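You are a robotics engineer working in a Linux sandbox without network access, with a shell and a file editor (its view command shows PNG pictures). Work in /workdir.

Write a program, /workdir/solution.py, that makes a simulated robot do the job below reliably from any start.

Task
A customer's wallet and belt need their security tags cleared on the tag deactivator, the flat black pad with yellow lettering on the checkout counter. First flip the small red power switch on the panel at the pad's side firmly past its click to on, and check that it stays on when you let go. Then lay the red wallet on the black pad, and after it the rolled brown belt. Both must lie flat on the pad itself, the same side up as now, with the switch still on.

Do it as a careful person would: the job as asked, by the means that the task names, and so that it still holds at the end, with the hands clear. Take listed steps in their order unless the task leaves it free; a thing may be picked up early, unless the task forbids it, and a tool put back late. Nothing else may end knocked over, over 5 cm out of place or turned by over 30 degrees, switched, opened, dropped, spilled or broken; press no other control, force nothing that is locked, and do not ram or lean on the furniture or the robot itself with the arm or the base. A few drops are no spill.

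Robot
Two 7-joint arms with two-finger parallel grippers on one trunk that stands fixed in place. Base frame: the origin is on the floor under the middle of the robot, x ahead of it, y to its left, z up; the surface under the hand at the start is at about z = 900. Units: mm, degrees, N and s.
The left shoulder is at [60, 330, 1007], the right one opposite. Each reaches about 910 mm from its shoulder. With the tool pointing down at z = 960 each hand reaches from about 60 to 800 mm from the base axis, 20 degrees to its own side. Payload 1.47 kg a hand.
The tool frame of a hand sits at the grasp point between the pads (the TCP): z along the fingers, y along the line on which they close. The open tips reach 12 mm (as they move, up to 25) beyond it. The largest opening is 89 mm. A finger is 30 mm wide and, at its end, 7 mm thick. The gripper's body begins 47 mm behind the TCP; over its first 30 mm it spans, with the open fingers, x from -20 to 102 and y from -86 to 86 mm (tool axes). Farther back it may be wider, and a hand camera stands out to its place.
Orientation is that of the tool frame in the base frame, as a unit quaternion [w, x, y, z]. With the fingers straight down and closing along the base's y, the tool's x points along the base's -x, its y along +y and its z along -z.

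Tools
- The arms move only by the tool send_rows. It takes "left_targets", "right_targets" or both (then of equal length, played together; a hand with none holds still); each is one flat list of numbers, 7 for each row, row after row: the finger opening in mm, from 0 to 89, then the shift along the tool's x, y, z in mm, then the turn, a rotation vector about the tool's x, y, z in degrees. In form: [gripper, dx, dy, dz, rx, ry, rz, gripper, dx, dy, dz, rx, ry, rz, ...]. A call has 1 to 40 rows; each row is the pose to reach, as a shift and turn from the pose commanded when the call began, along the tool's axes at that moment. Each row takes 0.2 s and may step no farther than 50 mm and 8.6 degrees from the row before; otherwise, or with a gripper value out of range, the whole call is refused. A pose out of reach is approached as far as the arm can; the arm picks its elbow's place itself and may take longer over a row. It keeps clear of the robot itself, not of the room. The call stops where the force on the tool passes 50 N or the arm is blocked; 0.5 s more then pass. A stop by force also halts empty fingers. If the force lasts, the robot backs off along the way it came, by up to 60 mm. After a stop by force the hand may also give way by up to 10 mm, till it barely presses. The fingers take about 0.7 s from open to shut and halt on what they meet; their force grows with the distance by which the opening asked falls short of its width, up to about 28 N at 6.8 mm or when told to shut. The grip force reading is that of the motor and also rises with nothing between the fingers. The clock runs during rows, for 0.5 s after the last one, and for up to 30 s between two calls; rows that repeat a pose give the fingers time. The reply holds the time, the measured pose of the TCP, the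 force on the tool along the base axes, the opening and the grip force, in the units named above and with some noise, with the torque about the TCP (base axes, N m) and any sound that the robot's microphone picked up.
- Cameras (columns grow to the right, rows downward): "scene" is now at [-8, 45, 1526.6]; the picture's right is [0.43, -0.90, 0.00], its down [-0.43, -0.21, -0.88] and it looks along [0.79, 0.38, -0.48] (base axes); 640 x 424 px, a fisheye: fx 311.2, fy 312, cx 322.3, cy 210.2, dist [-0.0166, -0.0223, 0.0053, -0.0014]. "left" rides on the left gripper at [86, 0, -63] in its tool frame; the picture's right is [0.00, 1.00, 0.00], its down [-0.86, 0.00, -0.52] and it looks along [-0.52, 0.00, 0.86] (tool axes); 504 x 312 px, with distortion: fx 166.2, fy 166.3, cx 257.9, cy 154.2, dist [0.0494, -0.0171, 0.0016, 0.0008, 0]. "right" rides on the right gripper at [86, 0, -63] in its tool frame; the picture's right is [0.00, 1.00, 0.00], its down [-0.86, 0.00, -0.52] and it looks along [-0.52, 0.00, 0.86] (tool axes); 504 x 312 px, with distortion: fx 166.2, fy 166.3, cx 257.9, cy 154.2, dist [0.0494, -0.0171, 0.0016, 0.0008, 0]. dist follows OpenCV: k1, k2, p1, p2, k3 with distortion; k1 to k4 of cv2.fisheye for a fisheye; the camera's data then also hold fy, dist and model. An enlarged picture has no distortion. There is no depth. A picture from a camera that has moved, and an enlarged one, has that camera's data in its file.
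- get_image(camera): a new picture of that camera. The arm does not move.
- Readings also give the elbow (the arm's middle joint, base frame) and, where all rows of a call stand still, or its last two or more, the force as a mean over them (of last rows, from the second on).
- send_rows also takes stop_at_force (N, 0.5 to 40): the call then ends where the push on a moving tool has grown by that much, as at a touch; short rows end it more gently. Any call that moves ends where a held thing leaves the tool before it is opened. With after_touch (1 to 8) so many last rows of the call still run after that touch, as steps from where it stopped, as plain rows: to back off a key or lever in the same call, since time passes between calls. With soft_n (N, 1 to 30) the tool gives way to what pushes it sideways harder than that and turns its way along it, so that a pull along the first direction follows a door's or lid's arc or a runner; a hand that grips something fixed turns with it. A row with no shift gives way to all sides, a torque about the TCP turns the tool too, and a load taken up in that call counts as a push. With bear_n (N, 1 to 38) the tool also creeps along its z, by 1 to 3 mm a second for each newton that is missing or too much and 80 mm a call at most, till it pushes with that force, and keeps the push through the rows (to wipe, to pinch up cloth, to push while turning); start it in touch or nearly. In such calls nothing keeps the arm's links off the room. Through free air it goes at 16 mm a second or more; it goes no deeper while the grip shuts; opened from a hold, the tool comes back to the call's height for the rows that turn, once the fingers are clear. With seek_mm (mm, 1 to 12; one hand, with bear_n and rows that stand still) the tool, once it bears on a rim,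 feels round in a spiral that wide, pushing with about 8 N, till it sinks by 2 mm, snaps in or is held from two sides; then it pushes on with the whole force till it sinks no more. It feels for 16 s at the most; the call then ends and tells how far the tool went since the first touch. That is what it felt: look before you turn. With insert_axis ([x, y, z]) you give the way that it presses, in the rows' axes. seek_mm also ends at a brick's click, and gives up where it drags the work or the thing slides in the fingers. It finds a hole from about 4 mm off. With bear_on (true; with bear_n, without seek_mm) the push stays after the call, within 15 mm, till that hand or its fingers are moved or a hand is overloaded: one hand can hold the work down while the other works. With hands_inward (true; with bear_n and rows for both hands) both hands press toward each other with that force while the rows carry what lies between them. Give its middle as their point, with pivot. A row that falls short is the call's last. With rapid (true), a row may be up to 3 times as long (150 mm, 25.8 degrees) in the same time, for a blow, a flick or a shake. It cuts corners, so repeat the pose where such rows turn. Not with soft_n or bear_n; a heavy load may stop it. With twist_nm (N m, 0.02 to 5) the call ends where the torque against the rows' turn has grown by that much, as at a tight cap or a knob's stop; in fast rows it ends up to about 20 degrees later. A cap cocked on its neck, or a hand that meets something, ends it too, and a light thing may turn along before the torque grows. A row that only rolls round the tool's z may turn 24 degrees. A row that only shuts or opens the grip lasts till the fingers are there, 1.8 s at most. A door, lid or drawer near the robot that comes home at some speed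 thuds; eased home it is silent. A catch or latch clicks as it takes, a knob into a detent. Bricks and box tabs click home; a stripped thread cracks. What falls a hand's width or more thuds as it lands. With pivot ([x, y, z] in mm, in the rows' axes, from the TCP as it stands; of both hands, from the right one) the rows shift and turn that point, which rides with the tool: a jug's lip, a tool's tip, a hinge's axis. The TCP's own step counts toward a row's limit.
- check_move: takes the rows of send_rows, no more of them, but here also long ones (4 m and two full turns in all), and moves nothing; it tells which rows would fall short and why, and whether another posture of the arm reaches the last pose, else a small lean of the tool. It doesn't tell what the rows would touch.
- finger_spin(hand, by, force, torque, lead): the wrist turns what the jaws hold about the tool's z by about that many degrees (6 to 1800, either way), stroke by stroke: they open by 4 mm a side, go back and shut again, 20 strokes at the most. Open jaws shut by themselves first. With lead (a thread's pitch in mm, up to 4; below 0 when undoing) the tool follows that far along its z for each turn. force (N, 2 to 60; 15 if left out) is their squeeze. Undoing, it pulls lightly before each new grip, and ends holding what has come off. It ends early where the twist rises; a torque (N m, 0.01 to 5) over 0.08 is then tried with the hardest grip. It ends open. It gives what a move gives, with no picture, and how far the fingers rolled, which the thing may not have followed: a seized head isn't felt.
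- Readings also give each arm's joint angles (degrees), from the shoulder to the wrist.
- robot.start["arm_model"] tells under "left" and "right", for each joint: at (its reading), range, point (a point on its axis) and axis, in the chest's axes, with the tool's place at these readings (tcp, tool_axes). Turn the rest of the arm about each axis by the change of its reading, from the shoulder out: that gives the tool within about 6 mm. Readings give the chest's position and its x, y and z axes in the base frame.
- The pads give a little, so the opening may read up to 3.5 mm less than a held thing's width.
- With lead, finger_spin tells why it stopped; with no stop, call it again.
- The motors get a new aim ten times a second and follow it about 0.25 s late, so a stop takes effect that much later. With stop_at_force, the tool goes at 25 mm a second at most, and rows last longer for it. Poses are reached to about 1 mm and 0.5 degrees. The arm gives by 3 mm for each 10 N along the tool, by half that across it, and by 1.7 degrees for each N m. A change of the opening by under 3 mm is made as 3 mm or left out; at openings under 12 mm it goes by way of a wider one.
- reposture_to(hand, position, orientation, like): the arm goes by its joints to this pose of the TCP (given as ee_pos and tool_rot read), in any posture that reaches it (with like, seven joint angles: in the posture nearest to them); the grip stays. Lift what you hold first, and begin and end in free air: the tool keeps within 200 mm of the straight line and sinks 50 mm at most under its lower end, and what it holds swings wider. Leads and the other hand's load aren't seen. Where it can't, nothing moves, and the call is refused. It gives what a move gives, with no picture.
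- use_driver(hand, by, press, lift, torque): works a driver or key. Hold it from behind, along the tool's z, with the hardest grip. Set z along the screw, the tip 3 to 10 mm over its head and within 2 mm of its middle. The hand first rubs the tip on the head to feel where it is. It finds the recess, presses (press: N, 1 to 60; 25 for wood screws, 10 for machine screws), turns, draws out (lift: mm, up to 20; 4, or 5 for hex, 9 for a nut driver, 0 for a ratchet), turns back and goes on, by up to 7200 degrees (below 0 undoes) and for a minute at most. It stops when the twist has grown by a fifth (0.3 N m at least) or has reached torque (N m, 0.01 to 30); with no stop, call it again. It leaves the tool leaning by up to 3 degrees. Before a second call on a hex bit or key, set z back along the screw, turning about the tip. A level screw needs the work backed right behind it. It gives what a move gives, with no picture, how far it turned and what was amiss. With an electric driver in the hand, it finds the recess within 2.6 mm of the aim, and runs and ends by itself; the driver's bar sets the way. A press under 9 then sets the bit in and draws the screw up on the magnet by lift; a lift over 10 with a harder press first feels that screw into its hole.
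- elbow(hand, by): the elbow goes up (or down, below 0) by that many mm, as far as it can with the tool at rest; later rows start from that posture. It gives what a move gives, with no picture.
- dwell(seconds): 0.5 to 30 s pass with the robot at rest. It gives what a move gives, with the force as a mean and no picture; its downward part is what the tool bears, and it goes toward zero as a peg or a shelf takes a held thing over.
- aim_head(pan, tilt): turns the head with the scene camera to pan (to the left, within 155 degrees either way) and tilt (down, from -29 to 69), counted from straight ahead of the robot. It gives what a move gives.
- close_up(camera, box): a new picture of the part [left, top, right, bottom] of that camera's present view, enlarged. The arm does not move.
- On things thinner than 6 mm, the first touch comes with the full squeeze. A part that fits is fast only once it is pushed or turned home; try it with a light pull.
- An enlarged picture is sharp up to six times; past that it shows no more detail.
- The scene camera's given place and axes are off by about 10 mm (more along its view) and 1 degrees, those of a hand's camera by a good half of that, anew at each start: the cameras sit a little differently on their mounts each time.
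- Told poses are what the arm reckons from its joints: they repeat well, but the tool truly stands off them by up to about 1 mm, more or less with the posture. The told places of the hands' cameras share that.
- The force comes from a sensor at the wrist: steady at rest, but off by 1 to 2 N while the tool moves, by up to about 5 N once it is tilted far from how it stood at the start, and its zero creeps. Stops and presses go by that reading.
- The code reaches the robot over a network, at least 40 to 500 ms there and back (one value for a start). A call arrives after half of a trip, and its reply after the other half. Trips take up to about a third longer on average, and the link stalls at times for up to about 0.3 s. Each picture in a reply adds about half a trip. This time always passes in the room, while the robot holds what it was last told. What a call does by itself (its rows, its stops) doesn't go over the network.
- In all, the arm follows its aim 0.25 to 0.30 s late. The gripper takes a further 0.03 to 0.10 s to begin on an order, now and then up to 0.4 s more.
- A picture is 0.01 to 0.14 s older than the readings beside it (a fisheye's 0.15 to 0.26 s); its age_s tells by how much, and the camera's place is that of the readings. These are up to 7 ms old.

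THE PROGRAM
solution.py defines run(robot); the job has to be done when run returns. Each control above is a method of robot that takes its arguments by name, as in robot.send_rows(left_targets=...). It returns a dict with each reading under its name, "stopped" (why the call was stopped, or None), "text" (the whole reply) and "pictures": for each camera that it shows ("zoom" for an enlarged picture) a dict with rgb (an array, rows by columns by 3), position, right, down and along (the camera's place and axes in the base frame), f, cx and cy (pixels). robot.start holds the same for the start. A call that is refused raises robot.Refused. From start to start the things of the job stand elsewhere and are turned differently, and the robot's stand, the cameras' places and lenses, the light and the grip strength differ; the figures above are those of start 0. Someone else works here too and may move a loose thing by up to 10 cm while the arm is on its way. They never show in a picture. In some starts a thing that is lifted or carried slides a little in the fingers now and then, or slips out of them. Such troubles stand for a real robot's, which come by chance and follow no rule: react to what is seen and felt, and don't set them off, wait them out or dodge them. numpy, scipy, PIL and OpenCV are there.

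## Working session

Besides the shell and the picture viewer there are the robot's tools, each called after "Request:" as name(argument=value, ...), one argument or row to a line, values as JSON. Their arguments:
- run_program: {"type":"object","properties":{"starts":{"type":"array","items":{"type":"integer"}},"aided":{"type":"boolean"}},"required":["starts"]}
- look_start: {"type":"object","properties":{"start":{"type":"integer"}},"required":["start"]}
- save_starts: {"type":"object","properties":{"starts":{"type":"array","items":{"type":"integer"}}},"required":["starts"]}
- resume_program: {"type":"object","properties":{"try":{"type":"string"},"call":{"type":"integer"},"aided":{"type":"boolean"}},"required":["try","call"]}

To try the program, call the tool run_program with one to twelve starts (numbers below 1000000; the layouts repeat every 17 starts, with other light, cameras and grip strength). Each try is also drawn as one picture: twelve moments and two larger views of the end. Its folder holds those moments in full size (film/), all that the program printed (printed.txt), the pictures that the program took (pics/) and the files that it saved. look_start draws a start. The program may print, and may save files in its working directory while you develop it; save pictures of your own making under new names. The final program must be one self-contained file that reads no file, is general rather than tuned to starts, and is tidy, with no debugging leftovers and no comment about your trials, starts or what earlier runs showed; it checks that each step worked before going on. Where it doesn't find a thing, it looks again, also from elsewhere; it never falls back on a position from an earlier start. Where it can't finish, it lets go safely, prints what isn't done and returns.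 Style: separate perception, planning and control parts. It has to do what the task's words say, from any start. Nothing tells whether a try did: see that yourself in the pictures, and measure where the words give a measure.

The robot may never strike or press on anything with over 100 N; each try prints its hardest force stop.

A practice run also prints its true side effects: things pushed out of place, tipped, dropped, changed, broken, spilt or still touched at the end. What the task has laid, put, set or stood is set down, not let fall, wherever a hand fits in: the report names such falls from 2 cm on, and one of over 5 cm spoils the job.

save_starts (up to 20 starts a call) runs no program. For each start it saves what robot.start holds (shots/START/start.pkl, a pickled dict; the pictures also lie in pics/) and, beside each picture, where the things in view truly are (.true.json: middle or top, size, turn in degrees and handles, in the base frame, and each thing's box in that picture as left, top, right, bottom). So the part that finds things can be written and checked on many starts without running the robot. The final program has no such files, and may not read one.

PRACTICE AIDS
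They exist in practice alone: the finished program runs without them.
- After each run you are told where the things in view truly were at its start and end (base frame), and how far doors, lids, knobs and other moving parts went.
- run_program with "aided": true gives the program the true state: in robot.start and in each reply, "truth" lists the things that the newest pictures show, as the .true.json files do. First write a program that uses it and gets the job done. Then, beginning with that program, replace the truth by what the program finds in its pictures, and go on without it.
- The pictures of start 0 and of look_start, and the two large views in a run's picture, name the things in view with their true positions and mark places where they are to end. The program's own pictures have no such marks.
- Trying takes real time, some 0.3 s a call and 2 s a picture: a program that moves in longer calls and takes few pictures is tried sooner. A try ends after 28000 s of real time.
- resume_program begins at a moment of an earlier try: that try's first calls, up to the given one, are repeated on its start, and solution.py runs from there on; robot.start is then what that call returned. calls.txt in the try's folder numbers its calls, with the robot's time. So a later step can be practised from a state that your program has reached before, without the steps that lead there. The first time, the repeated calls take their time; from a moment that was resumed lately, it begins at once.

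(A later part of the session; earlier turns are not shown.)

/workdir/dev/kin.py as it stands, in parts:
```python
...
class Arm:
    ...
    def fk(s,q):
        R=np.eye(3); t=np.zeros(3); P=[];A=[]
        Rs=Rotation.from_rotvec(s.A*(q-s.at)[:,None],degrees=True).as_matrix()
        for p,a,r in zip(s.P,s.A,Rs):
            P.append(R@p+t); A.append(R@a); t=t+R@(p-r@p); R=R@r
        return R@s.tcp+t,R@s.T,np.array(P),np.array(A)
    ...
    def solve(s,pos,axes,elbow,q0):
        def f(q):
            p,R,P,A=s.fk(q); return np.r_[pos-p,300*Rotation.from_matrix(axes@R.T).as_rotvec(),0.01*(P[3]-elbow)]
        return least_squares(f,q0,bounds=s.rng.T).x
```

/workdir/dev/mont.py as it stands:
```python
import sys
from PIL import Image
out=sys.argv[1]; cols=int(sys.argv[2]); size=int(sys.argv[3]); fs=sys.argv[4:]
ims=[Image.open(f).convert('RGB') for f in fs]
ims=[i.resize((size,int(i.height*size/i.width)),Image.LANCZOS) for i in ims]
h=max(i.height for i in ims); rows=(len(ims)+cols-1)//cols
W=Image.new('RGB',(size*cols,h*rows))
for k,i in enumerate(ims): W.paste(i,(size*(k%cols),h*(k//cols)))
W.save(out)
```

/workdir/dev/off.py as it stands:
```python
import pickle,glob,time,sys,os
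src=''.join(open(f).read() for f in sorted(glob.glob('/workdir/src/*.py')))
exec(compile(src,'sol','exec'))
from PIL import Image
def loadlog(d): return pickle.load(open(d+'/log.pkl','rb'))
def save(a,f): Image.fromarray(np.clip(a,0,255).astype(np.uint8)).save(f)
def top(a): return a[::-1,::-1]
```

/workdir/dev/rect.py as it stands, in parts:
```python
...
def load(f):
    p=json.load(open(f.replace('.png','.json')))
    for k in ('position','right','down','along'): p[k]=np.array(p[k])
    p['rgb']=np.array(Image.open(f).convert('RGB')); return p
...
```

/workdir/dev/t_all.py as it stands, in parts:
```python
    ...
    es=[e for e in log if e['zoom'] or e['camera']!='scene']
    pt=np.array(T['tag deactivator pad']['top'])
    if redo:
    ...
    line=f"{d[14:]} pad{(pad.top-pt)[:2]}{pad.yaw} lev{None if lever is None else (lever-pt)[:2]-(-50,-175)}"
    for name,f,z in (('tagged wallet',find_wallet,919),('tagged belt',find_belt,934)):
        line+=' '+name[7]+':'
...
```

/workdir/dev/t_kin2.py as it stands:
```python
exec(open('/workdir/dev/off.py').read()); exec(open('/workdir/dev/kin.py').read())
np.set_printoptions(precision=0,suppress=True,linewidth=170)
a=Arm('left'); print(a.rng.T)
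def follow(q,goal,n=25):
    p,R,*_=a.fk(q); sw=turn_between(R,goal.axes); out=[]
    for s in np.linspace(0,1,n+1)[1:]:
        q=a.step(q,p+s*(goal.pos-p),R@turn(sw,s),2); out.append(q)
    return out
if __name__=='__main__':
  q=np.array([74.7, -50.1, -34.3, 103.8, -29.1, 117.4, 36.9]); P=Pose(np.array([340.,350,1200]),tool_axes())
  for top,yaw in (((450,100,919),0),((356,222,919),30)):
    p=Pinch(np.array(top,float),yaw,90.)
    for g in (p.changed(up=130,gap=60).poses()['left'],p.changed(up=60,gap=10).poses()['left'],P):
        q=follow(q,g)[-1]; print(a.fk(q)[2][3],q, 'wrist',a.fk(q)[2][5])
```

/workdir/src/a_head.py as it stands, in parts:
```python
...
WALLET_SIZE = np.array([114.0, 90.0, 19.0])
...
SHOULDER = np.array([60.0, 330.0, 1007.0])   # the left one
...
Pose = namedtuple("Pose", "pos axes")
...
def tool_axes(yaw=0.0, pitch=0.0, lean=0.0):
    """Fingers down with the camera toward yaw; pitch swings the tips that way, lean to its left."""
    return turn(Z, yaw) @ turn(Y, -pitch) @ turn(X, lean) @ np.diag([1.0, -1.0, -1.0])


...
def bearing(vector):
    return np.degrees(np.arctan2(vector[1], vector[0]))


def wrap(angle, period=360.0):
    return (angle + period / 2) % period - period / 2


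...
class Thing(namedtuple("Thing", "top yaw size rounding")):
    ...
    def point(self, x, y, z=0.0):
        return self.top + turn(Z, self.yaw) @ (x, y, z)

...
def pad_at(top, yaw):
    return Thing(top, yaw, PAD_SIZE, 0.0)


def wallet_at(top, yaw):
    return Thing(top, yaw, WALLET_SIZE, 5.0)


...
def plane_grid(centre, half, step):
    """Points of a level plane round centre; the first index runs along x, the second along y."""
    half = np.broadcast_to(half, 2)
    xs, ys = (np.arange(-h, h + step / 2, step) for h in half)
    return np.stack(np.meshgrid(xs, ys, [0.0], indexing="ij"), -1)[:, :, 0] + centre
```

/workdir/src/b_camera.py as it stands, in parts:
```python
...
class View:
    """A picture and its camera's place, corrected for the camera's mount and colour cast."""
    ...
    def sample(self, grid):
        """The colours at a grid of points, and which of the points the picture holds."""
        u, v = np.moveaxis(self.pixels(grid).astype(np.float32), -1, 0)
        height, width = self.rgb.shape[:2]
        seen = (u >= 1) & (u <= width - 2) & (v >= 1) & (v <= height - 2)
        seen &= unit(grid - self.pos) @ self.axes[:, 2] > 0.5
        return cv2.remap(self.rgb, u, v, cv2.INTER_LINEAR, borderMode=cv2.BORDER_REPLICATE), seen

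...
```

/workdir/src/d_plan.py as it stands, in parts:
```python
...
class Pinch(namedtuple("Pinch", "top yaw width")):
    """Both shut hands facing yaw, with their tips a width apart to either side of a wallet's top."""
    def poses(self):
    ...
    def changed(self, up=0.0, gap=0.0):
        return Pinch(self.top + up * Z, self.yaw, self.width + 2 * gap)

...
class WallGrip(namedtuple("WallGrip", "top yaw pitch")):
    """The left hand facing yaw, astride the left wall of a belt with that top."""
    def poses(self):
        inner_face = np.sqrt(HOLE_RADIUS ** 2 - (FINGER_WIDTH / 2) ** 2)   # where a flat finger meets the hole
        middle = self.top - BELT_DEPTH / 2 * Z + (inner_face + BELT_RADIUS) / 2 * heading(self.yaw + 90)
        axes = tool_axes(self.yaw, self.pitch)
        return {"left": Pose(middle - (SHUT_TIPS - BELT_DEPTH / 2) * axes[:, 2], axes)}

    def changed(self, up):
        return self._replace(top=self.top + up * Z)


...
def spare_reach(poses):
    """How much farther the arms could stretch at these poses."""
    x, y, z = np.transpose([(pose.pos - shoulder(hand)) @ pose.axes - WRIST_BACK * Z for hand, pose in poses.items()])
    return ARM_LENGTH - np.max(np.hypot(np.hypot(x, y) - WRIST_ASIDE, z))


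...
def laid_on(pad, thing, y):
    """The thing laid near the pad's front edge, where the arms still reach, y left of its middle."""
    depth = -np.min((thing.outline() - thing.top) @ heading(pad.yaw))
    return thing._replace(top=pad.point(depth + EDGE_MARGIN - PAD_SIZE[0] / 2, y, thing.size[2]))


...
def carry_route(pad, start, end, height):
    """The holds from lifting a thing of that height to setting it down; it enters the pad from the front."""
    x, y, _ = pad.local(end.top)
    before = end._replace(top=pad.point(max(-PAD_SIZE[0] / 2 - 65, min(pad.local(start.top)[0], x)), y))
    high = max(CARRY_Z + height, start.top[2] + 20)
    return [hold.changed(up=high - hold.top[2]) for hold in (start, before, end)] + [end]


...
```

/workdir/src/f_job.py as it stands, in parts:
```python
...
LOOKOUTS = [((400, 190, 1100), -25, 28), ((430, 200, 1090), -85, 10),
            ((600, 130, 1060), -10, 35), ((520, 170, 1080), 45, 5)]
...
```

```bash
cd /workdir && cat > dev/t_kin3.py <<'E'
__name__='x'
exec(open('/workdir/dev/t_kin2.py').read())
from multiprocessing import Pool
pad=pad_at(np.array([810.,80,922]),0)
def run1(args):
    q,P,x,y,off=args
    w=np.array([x,y,919.]); p=Pinch(w,bearing(w)+off,90.)
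    e=Pinch(np.array([770.,47,941]),-10.,90.)
    qs=[]
    for g in [h.poses()['left'] for h in (p.changed(up=130,gap=60),p.changed(up=45,gap=15),p,*carry_route(pad,p,e,19),e.changed(up=60))]+[P]:
        qs+=follow(q,g,8); q=qs[-1]
    F=[a.fk(k)[2] for k in qs]; E=np.array([f[3] for f in F]); B=np.array([f[2] for f in F]); qs=np.array(qs)
    return min(E[:,0].min(),B[:,0].min()),E[:,2].min(),E[:,1].max(),qs[:,3].max(),np.abs(qs[:,1]).max(),np.abs(np.diff(qs,axis=0)).max(),np.linalg.norm(E[-1]-a.fk(args[0])[2][3])
import __main__; __main__.run1=run1; run1.__module__='__main__'
P=Pose(np.array([340.,350,1200]),tool_axes())
for el in ((40,540,1220),(110,570,1180),(170,580,1140),(220,570,1100)):
    q=a.solve(P.pos,P.axes,np.array(el),np.array([80,-53,-35,103,-32,120,40.])); print('q',q,a.fk(q)[2][3])
    for x,y in ((280,150),(313,148),(356,222),(300,250),(410,224),(388,-45),(550,0)):
        R=np.array([run1((q,P,x,y,off)) for off in (-45,-20,0,20,45)])
        print('  ',x,y,'minx',R[:,0],'minz',R[:,1].min().round(),'maxy',R[:,2].max().round(),'J4',R[:,3],'J2',R[:,4].max().round(),'dq',R[:,5].max().round(),'drift',R[:,6].max().round())
E
python dev/t_kin3.py; nproc
```

```text
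[[-175. -116. -175.   -3. -175.  -95. -175.]
 [ 175.  118.  175.  181.  175.  178.  175.]]
q [ 78. -51. -35. 103. -30. 119.  39.] [  46.  534. 1224.]
   280 150 minx [ -60.  -84.  -90. -117. -101.] minz 986.0 maxy 623.0 J4 [175. 181. 180. 173. 161.] J2 101.0 dq 84.0 drift 388.0
   313 148 minx [-36. -75. -86. -89. -90.] minz 1020.0 maxy 624.0 J4 [169. 177. 177. 172. 160.] J2 93.0 dq 66.0 drift 81.0
   356 222 minx [ -63. -101. -116. -116. -109.] minz 977.0 maxy 626.0 J4 [164. 173. 176. 174. 164.] J2 101.0 dq 40.0 drift 343.0
   300 250 minx [-116. -129. -124. -226. -137.] minz 907.0 maxy 623.0 J4 [173. 181. 181. 178. 168.] J2 116.0 dq 160.0 drift 76.0
   410 224 minx [ -22.  -63.  -90. -102.  -92.] minz 1018.0 maxy 626.0 J4 [153. 164. 168. 167. 159.] J2 92.0 dq 49.0 drift 78.0
   388 -45 minx [-14. -20. -35. -40. -47.] minz 1135.0 maxy 550.0 J4 [131. 142. 147. 147. 139.] J2 61.0 dq 28.0 drift 348.0
   550 0 minx [ -6.  -9. -17. -30. -65.] minz 1129.0 maxy 537.0 J4 [106. 120. 127. 133. 126.] J2 63.0 dq 44.0 drift 114.0
q [ 96. -61. -34. 101. -38. 129.  52.] [ 114.  562. 1186.]
   280 150 minx [  14.   11.   -6.  -39. -150.] minz 907.0 maxy 628.0 J4 [173. 179. 178. 171. 181.] J2 116.0 dq 82.0 drift 364.0
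   313 148 minx [ 46.  23.   5. -20. -39.] minz 904.0 maxy 628.0 J4 [167. 174. 175. 170. 159.] J2 116.0 dq 43.0 drift 397.0
   356 222 minx [-10.  -9. -24. -37. -39.] minz 902.0 maxy 627.0 J4 [162. 171. 174. 172. 162.] J2 116.0 dq 29.0 drift 149.0
   300 250 minx [-113. -105.  -44.  -69.  -72.] minz 907.0 maxy 628.0 J4 [173. 181. 181. 177. 167.] J2 116.0 dq 35.0 drift 396.0
   410 224 minx [ 43.  15.   2. -14. -18.] minz 901.0 maxy 627.0 J4 [152. 162. 166. 165. 158.] J2 116.0 dq 16.0 drift 117.0
   388 -45 minx [ 89.  73.  48.  12. -40.] minz 1040.0 maxy 572.0 J4 [129. 139. 144. 144. 139.] J2 86.0 dq 33.0 drift 150.0
   550 0 minx [ 95.  85.  69.  43. -14.] minz 1032.0 maxy 564.0 J4 [104. 118. 124. 126. 124.] J2 88.0 dq 16.0 drift 114.0
q [110. -69. -30.  99. -44. 138.  63.] [ 174.  562. 1155.]
   280 150 minx [ 19.  91.  76.  21. -28.] minz 907.0 maxy 622.0 J4 [173. 177. 176. 170. 159.] J2 116.0 dq 20.0 drift 195.0
   313 148 minx [ 49.  89.  90.  48. -11.] minz 904.0 maxy 620.0 J4 [167. 173. 173. 168. 158.] J2 116.0 dq 17.0 drift 174.0
   356 222 minx [-8. -3. 58. 42. 21.] minz 902.0 maxy 626.0 J4 [162. 171. 173. 170. 161.] J2 116.0 dq 17.0 drift 137.0
   300 250 minx [-108.  -72.   35.    1.  -14.] minz 907.0 maxy 627.0 J4 [173. 180. 179. 175. 166.] J2 116.0 dq 18.0 drift 167.0
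   410 224 minx [44. 37. 73. 69. 49.] minz 901.0 maxy 623.0 J4 [152. 162. 166. 164. 156.] J2 116.0 dq 16.0 drift 107.0
   388 -45 minx [178. 161. 130.  86.  26.] minz 947.0 maxy 567.0 J4 [128. 139. 143. 143. 137.] J2 106.0 dq 14.0 drift 131.0
   550 0 minx [181. 170. 148. 116.  68.] minz 962.0 maxy 564.0 J4 [104. 118. 125. 126. 122.] J2 103.0 dq 14.0 drift 87.0
q [122. -74. -25.  97. -47. 146.  73.] [ 222.  546. 1132.]
   280 150 minx [ 25. 114. 145.  82.  21.] minz 907.0 maxy 619.0 J4 [173. 177. 174. 169. 158.] J2 116.0 dq 18.0 drift 189.0
   313 148 minx [ 51.  98. 156. 111.  40.] minz 904.0 maxy 612.0 J4 [167. 173. 172. 167. 157.] J2 116.0 dq 17.0 drift 169.0
   356 222 minx [ -5.   3.  96. 108.  76.] minz 903.0 maxy 622.0 J4 [162. 171. 172. 169. 160.] J2 116.0 dq 17.0 drift 133.0
   300 250 minx [-74.   1.  93.  64.  38.] minz 909.0 maxy 627.0 J4 [172. 178. 177. 174. 165.] J2 116.0 dq 19.0 drift 163.0
   410 224 minx [ 46.  39.  93. 130. 107.] minz 901.0 maxy 615.0 J4 [152. 162. 166. 164. 155.] J2 116.0 dq 15.0 drift 103.0
   388 -45 minx [233. 226. 199. 152.  86.] minz 903.0 maxy 562.0 J4 [128. 140. 144. 143. 135.] J2 116.0 dq 14.0 drift 123.0
   550 0 minx [236. 230. 215. 180. 128.] minz 916.0 maxy 564.0 J4 [105. 119. 125. 127. 121.] J2 114.0 dq 14.0 drift 82.0
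2
```

```bash
cd /workdir && ls runs/021_start36/pics | head -20; python dev/mont.py /tmp/m.png 3 520 $(ls runs/021_start36/pics/*scene.png | tail -6)
```

```text
000_left.json
000_left.png
000_right.json
000_right.png
000_scene.json
000_scene.png
005_scene.json
005_scene.png
007_scene.json
007_scene.png
009_scene.json
009_scene.png
011_scene.json
011_scene.png
013_scene.json
013_scene.png
015_scene.json
015_scene.png
```

View /tmp/m.png

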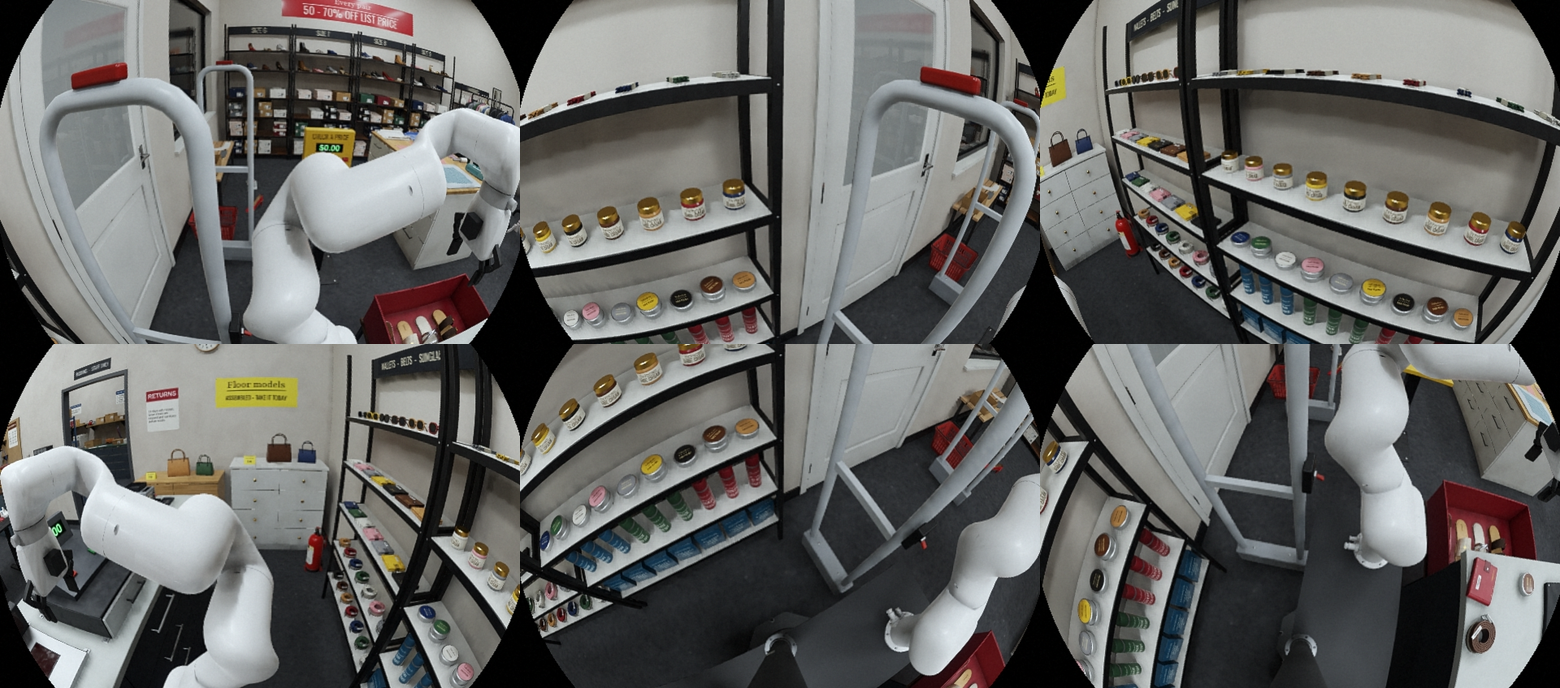

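View /workdir/runs/022_start36/film.png

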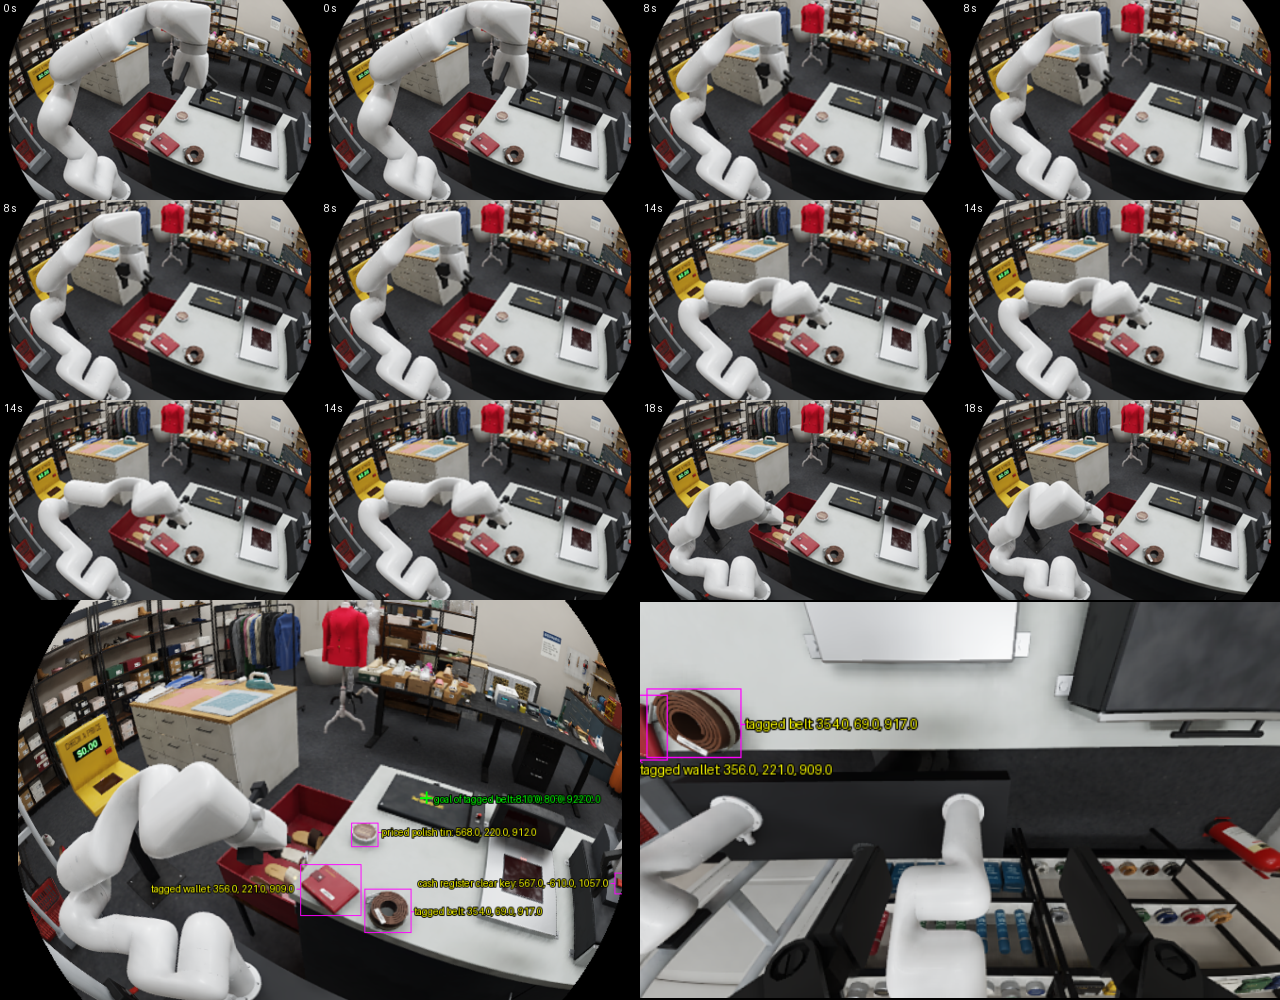

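```bash
cd /workdir && cat > dev/t_kin4.py <<'E'
__name__='x'
exec(open('/workdir/dev/t_kin2.py').read())
import json
LAY=[]
for s in range(17):
    d={t['name']:t for t in json.load(open(f'/workdir/shots/{s}/pics/000_scene.true.json'))['things']}
    LAY.append((np.array(d['tagged wallet']['centre'][:2]+[919.]),d['tagged wallet']['yaw'],np.array(d['tagged belt']['centre'][:2]+[934.]),pad_at(np.array(d['tag deactivator pad']['top']),0)))
def rate(qs,pad):
    F=np.array([a.fk(k)[2] for k in qs]); post=pad.top[:2]+(-1010,370)
    pts=np.linspace(F[:,1:5],F[:,2:6],4).reshape(-1,3)
    qs=np.array(qs)
    return np.linalg.norm(pts[:,:2]-post,axis=1).min(),F[:,3,2].min(),qs[:,3].max(),np.abs(qs[:,1]).max(),np.abs(qs[:,5]).max(),np.abs(np.diff(qs,axis=0)).max()
def go(q,goals,n=6):
    qs=[]
    for g in goals: qs+=follow(q,g,n); q=qs[-1]
    return qs
def wallet_run(q,w,yaw,pad,up=100,gap=30):
    p=Pinch(w,yaw,90.); e=Pinch(pad.point(-30,-33,19),-10.,90.)
    return go(q,[h.poses()['left'] for h in (p.changed(up=up,gap=gap),p.changed(up=45,gap=15),p,*carry_route(pad,p,e,19),e.changed(up=60))])
E
cat > /tmp/t.py <<'E'
exec(open('/workdir/dev/t_kin4.py').read())
# failed runs: old park
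q=a.solve(np.array([300.,350,1220]),tool_axes(),np.array([-69,318,1275]),np.array([0.0, -40.0, 0.0, 110.0, 0.0, 108.0, 0.0]))
for s in (0,1,2,3,4,5):
    w,y,b,pad=LAY[s]; print('old',s,[round(rate(wallet_run(q,w,bearing(w)+wrap(y+k-bearing(w),180),pad,130,60),pad)[0]) for k in (0,90)])
P=Pose(np.array([340.,350,1200]),tool_axes())
for el in ((10,500,1245),(40,540,1220),(75,555,1205),(110,570,1180)):
    q=a.solve(P.pos,P.axes,np.array(el),np.array([80,-53,-35,103,-32,120,40.])); print('q',q,a.fk(q)[2][3])
    R=np.array([[rate(wallet_run(q,w,bearing(w)+wrap(y+k-bearing(w),180),pad),pad) for k in (0,90)] for w,y,b,pad in LAY])
    print(' post',R[:,0,0],'\n     ',R[:,1,0],'\n minz',R[:,:,1].min(1),'\n J4  ',R[:,:,2].max(1),'\n J2  ',R[:,:,3].max(1))
E
python /tmp/t.py
```

```text
[[-175. -116. -175.   -3. -175.  -95. -175.]
 [ 175.  118.  175.  181.  175.  178.  175.]]
old 0 [185, 195]
old 1 [154, 188]
old 2 [160, 101]
old 3 [201, 186]
old 4 [137, 152]
old 5 [138, 51]
q [ 64. -45. -33. 105. -25. 114.  30.] [   9.  501. 1246.]
 post [202. 201.  70. 257. 169. 152. 280. 269. 136. 241. 280. 194. 161. 277. 207. 118. 180.] 
      [245. 159. 156. 230. 259. 216. 257. 241. 168. 266. 248. 121. 163. 254. 154. 209. 261.] 
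 minz [1185. 1137. 1067. 1188. 1137. 1088. 1131. 1198. 1133. 1200. 1184. 1145. 1128. 1181. 1146. 1122. 1136.] 
 J4   [145. 161. 166. 136. 163. 175. 131. 129. 167. 121. 141. 163. 166. 132. 157. 164. 170.] 
 J2   [50. 71. 84. 50. 69. 82. 61. 45. 73. 43. 48. 63. 74. 47. 56. 72. 69.]
q [ 78. -51. -35. 103. -30. 119.  39.] [  46.  534. 1224.]
 post [248. 250. 119. 300. 218. 201. 308. 302. 194. 285. 304. 238. 200. 303. 243. 166. 232.] 
      [290. 198. 189. 280. 295. 256. 296. 285. 198. 301. 287. 171. 225. 290. 196. 243. 297.] 
 minz [1110. 1063.  980. 1115. 1044. 1035. 1097. 1162. 1080. 1162. 1153. 1075. 1068. 1160. 1113. 1032. 1045.] 
 J4   [144. 159. 165. 135. 162. 173. 128. 128. 166. 121. 138. 162. 165. 129. 154. 163. 169.] 
 J2   [ 71.  84. 100.  68.  86.  92.  71.  54.  83.  54.  56.  80.  85.  54.  66.  89.  86.]
q [ 87. -56. -35. 102. -34. 123.  45.] [  77.  551. 1206.]
 post [286. 272. 155. 319. 257. 234. 318. 315. 236. 305. 311. 262. 228. 311. 256. 204. 266.] 
      [313. 232. 213. 306. 308. 284. 310. 305. 226. 314. 301. 208. 253. 306. 224. 253. 310.] 
 minz [1046.  997.  920. 1068.  979.  982. 1070. 1122. 1027. 1126. 1120. 1009. 1009. 1130. 1088.  967.  981.] 
 J4   [143. 158. 165. 134. 161. 172. 126. 127. 165. 121. 136. 161. 164. 126. 153. 162. 168.] 
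 J2   [ 85.  96. 112.  80.  99. 101.  79.  68.  92.  64.  65.  93.  95.  62.  76. 102.  99.]
q [ 96. -61. -34. 101. -38. 129.  52.] [ 114.  562. 1186.]
 post [315. 296. 200. 332. 293. 268. 318. 318. 273. 314. 311. 276. 263. 311. 269. 235. 298.] 
      [328. 266. 224. 323. 318. 301. 318. 271. 260. 318. 311. 247. 280. 309. 250. 264. 318.] 
 minz [ 983.  928.  902. 1021.  914.  922. 1045. 1059.  960. 1084. 1072.  941.  942. 1096. 1032.  902.  916.] 
 J4   [142. 158. 164. 131. 160. 171. 125. 134. 164. 121. 135. 160. 163. 125. 153. 161. 167.] 
 J2   [ 98. 110. 116.  90. 113. 113.  85.  82. 105.  76.  80. 107. 108.  72.  89. 116. 113.]
```

```bash
cd /workdir && cat > /tmp/t.py <<'E'
exec(open('/workdir/dev/t_kin4.py').read())
P=Pose(np.array([340.,350,1200]),tool_axes())
for el in ((75,555,1205),):
    q=a.solve(P.pos,P.axes,np.array(el),np.array([80,-53,-35,103,-32,120,40.])); print('q',q,a.fk(q)[2][3])
    for pad,pts in ((LAY[5][3],((300,170),(300,60),(350,170))),(LAY[8][3],((300,270),(350,270),(420,270))),(LAY[2][3],((350,220),(350,120),(420,220)))):
      for x,y in pts:
        R=np.array([rate(wallet_run(q,np.array([x,y,919.]),yaw,pad),pad) for yaw in (-65,-45,-20,0,20,45,65)])
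        print(pad.top[:2],x,y,'post',R[:,0],'z',R[:,1],'J4',R[:,2].max().round(),'dq',R[:,5].max().round())
    print('belt')
    for s in (0,2,3,4,7,9,11,13,14):
        w,y,b,pad=LAY[s]; place=pad.point(-43,80,34); out=[]
        for sw in (-60,-20,20,60):
            st=WallGrip(b,bearing(b-SHOULDER)+sw,10.); en=WallGrip(place,bearing(place-SHOULDER),10.)
            out.append(rate(go(q,[h.poses()['left'] for h in (st.changed(130),st,*carry_route(pad,st,en,34))]),pad))
        R=np.array(out); print(s,b[:2],'post',R[:,0],'z',R[:,1],'J4',R[:,2].max().round(),'J2',R[:,3])
    k=q
    for place,yaw,pitch in LOOKOUTS:
        qs=go(k,[Pose(np.array(place,float),tool_axes(yaw,pitch))]); k=qs[-1]; print(np.array(rate(qs,LAY[2][3])),a.fk(k)[2][3])
E
python /tmp/t.py
```

```text
[[-175. -116. -175.   -3. -175.  -95. -175.]
 [ 175.  118.  175.  181.  175.  178.  175.]]
q [ 87. -56. -35. 102. -34. 123.  45.] [  77.  551. 1206.]
[760.  30.] 300 170 post [310. 304. 279. 260. 256. 250. 230.] z [ 934.  923.  926.  955. 1023. 1129. 1175.] J4 180.0 dq 51.0
[760.  30.] 300 60 post [312. 309. 306. 301. 288. 265. 256.] z [1020. 1038. 1085. 1126. 1157. 1186. 1198.] J4 170.0 dq 47.0
[760.  30.] 350 170 post [311. 309. 293. 278. 266. 254. 241.] z [ 957.  951.  964. 1003. 1067. 1149. 1184.] J4 173.0 dq 32.0
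[760. 130.] 300 270 post [300. 243. 163. 115. 109. 166. 156.] z [ 903.  902.  903.  907.  916.  949. 1078.] J4 181.0 dq 19.0
[760. 130.] 350 270 post [309. 287. 222. 183. 171. 161. 159.] z [ 913.  902.  902.  904.  916. 1026. 1125.] J4 177.0 dq 18.0
[760. 130.] 420 270 post [312. 307. 273. 236. 211. 196. 190.] z [ 952.  939.  934.  950.  998. 1098. 1144.] J4 167.0 dq 17.0
[810.  80.] 350 220 post [262. 255. 216. 192. 179. 174. 159.] z [ 932.  919.  915.  934.  991. 1097. 1159.] J4 175.0 dq 28.0
[810.  80.] 350 120 post [264. 261. 255. 238. 221. 201. 192.] z [ 987.  992. 1024. 1074. 1118. 1155.  904.] J4 181.0 dq 186.0
[810.  80.] 420 220 post [264. 261. 245. 222. 207. 194. 180.] z [ 967.  958.  965.  995. 1058. 1113. 1144.] J4 165.0 dq 20.0
belt
0 [461. -39.] post [322. 318. 315. 310.] z [1131. 1157. 1172. 1193.] J4 115.0 J2 [66. 56. 54. 52.]
2 [354.  69.] post [268. 265. 261. 254.] z [1093. 1112. 1121. 1130.] J4 143.0 J2 [77. 66. 63. 59.]
3 [338. -71.] post [321. 317. 314. 308.] z [1151. 1163. 1175. 1193.] J4 127.0 J2 [62. 56. 55. 54.]
4 [ 586. -107.] post [106. 318. 316. 313.] z [ 835. 1133. 1149. 1132.] J4 181.0 J2 [118.  62.  58.  63.]
7 [313. -63.] post [318. 315. 311. 308.] z [1144. 1154. 1166. 1177.] J4 131.0 J2 [62. 57. 56. 55.]
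9 [ 352. -120.] post [318. 316. 313. 309.] z [1152. 1162. 1177. 1181.] J4 117.0 J2 [59. 55. 54. 53.]
11 [618. -97.] post [276. 273. 270. 267.] z [ 928. 1116. 1117. 1109.] J4 104.0 J2 [98. 65. 64. 67.]
13 [366. 124.] post [311. 311. 311. 309.] z [1065. 1122. 1136. 1154.] J4 147.0 J2 [83. 71. 60. 56.]
14 [ 380. -161.] post [269. 267. 264. 260.] z [1099. 1107. 1109. 1072.] J4 112.0 J2 [68. 64. 63. 69.]
[ 259. 1144.  137.   70.  117.    7.] [ 122.  587. 1144.]
[ 276. 1130.  134.   73.  106.   11.] [ 216.  549. 1135.]
[ 286. 1135.  118.   70.   98.   15.] [ 225.  498. 1189.]
[ 286. 1201.  112.   52.   97.    7.] [ 215.  449. 1231.]
```

```bash
cd /workdir && cat > /tmp/t.py <<'E'
exec(open('/workdir/dev/t_kin4.py').read())
for px,py in ((760,-20),(760,30),(760,80),(760,130),(810,30),(810,80)):
    pad=pad_at(np.array([px,py,922.]),0); line=f'{px} {py}: '
    for PINCH_PITCH in (0,5,10,15,20,25):
        for quarter in (0,1):
            wd=WALLET_SIZE[1-quarter]
            end=Pinch(laid_on(pad, wallet_at(pad.top, -10 - 90 * quarter), 12.0 - wd / 2).top,-10.,wd)
            line+=f'{spare_reach(end.changed(up=23,gap=-11).poses()):4.0f}'
        line+=' |'
    print(line)
P=Pose(np.array([340.,350,1200]),tool_axes())
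for PINCH_PITCH in (0,12):
  for el in ((45,535,1225),):
    q=a.solve(P.pos,P.axes,np.array(el),np.array([80,-53,-35,103,-32,120,40.])); print('q',q,a.fk(q)[2][3])
    for pad,pts in ((LAY[5][3],((300,170),)),(LAY[8][3],((300,270),(420,270))),(LAY[2][3],((350,220),(350,120)))):
      for x,y in pts:
        R=np.array([rate(wallet_run(q,np.array([x,y,919.]),yaw,pad)[:30],pad) for yaw in (-65,-45,-20,0,20,45,65)])
        print(pad.top[:2],x,y,'post',R[:,0],'z',R[:,1],'J4',R[:,2].max().round(),'dq',R[:,5].max().round())
E
python /tmp/t.py
```

```text
[[-175. -116. -175.   -3. -175.  -95. -175.]
 [ 175.  118.  175.  181.  175.  178.  175.]]
760 -20:  -49 -42 | -27 -20 |  -5   2 |  17  24 |  39  45 |  59  66 |
760 30:  -33 -26 | -11  -4 |  12  19 |  34  41 |  56  63 |  77  83 |
760 80:  -21 -14 |   2   9 |  25  32 |  46  54 |  63  76 |  80  98 |
760 130:  -29  -9 | -11   9 |   6  27 |  24  45 |  41  62 |  57  78 |
810 30:  -79 -72 | -57 -50 | -34 -27 | -12  -5 |  10  17 |  31  38 |
810 80:  -67 -60 | -44 -37 | -22 -15 |   1   8 |  20  30 |  37  51 |
q [ 78. -51. -35. 103. -30. 119.  38.] [  46.  533. 1224.]
[760.  30.] 300 170 post [299. 296. 291. 269. 235. 200. 183.] z [1127. 1123. 1119. 1115. 1109. 1112. 1131.] J4 174.0 dq 41.0
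[760. 130.] 300 270 post [282. 275. 242. 189. 137.  89.  71.] z [1067. 1059. 1046. 1036. 1028. 1025. 1033.] J4 176.0 dq 23.0
[760. 130.] 420 270 post [289. 282. 273. 266. 223. 168. 139.] z [1110. 1109. 1110. 1115. 1128. 1147. 1165.] J4 161.0 dq 17.0
[810.  80.] 350 220 post [242. 237. 231. 210. 177. 127.  97.] z [1112. 1109. 1106. 1108. 1112. 1119. 1135.] J4 171.0 dq 35.0
[810.  80.] 350 120 post [244. 239. 233. 229. 207. 167. 144.] z [1162. 1165. 1168. 1175. 1178. 1187. 1201.] J4 165.0 dq 40.0
q [ 78. -51. -35. 103. -30. 119.  38.] [  46.  533. 1224.]
[760.  30.] 300 170 post [298. 295. 282. 251. 227. 212. 192.] z [1068. 1063. 1063. 1068. 1079. 1115. 1162.] J4 175.0 dq 45.0
[760. 130.] 300 270 post [280. 268. 206. 159. 123.  99.  93.] z [1006.  993.  978.  968.  967.  992. 1045.] J4 178.0 dq 25.0
[760. 130.] 420 270 post [287. 280. 271. 242. 199. 157. 143.] z [1063. 1060. 1062. 1073. 1099. 1137. 1174.] J4 163.0 dq 16.0
[810.  80.] 350 220 post [240. 236. 221. 189. 162. 127. 109.] z [1057. 1052. 1052. 1061. 1078. 1111. 1154.] J4 172.0 dq 56.0
[810.  80.] 350 120 post [242. 238. 232. 223. 198. 163. 150.] z [1114. 1120. 1137. 1149. 1163. 1189. 1206.] J4 165.0 dq 41.0
```

```bash
cd /workdir && cat > /tmp/t.py <<'E'
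exec(open('/workdir/dev/t_kin4.py').read())
P=Pose(np.array([340.,350,1200]),tool_axes())
Q=[a.solve(P.pos,P.axes,np.array(el),np.array([80,-53,-35,103,-32,120,40.])) for el in ((10,500,1245),(45,535,1225),(80,555,1205),(115,562,1186),(150,565,1165),(190,560,1145))]
for q in Q: print(q,a.fk(q)[2][3])
for pad,pts in ((LAY[5][3],((300,170),)),(LAY[8][3],((330,270),(410,224))),(LAY[1][3],((310,230),)),(LAY[2][3],((350,220),(350,120)))):
  for x,y in pts:
    out=[]
    for yaw in (-65,-45,-20,0,20,45,65):
        R=np.array([rate(wallet_run(q,np.array([x,y,919.]),yaw,pad,70,30),pad) for q in Q])
        m=np.minimum(R[:,0]-150,R[:,1]-930)-1000*(R[:,5]>60); i=m.argmax(); out.append((i,*R[i]))
    R=np.array(out); print(pad.top[:2],x,y,'i',R[:,0],'post',R[:,1],'z',R[:,2],'J4',R[:,3].max().round(),'dq',R[:,6].max().round())
E
python /tmp/t.py
```

```text
[[-175. -116. -175.   -3. -175.  -95. -175.]
 [ 175.  118.  175.  181.  175.  178.  175.]]
[ 64. -45. -33. 105. -25. 114.  30.] [   9.  501. 1246.]
[ 78. -51. -35. 103. -30. 119.  38.] [  46.  533. 1224.]
[ 88. -57. -35. 102. -35. 124.  46.] [  81.  552. 1204.]
[ 96. -61. -34. 101. -39. 129.  52.] [ 115.  562. 1185.]
[105. -66. -32. 100. -42. 134.  59.] [ 151.  564. 1167.]
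[114. -71. -28.  99. -45. 141.  67.] [ 190.  558. 1147.]
[760.  30.] 300 170 i [0. 0. 0. 1. 2. 4. 5.] post [262. 257. 216. 229. 259. 302. 314.] z [1080. 1069. 1054.  998. 1020. 1099. 1118.] J4 180.0 dq 20.0
[760. 130.] 330 270 i [0. 0. 1. 1. 5. 3. 5.] post [226. 208. 182. 142. 181. 208. 291.] z [1037. 1021.  920.  915.  912.  973. 1040.] J4 178.0 dq 17.0
[760. 130.] 410 224 i [1. 1. 1. 1. 2. 3. 4.] post [285. 277. 259. 218. 236. 265. 297.] z [1015. 1011. 1021. 1050. 1038. 1082. 1083.] J4 166.0 dq 18.0
[760.  80.] 310 230 i [0. 0. 0. 1. 1. 3. 5.] post [240. 233. 158. 167. 153. 248. 306.] z [1045. 1028. 1005.  926.  949. 1033. 1081.] J4 181.0 dq 19.0
[810.  80.] 350 220 i [1. 1. 1. 1. 2. 4. 5.] post [238. 233. 191. 163. 182. 244. 264.] z [ 989.  979.  977.  992.  986. 1054. 1069.] J4 175.0 dq 20.0
[810.  80.] 350 120 i [1. 1. 2. 2. 4. 5. 5.] post [240. 235. 256. 242. 273. 286. 282.] z [1048. 1057. 1015. 1062. 1057. 1065. 1091.] J4 168.0 dq 21.0
```

```bash
cd /workdir && cat > /tmp/t.py <<'E'
exec(open('/workdir/dev/off.py').read())
L=loadlog('runs/020_start36'); print([(l['n'],l['camera'],l['zoom']) for l in L[:12]])
vs=[View('scene',L[0]['pic'])]+[View('left',l['pic']) for l in L[:12] if l['camera']=='left']
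rows=[]
for z in (700,780,860):
    g=plane_grid(np.array([560.,480,z]),330,2.0)
    A=vs[0].sample(g)[0]; B=vs[-1].sample(g)[0]
    rows.append(top(np.concatenate([A,B,(A+B)/2],0)))
save(np.concatenate(rows,1),'/tmp/m.png')
E
python /tmp/t.py
```

```text
[(4, 'scene', False), (5, 'scene', True), (7, 'left', False), (8, 'right', False), (10, 'left', False), (11, 'right', False), (13, 'left', False), (14, 'right', False), (16, 'left', False), (17, 'right', False), (20, 'scene', False), (21, 'scene', True)]
```

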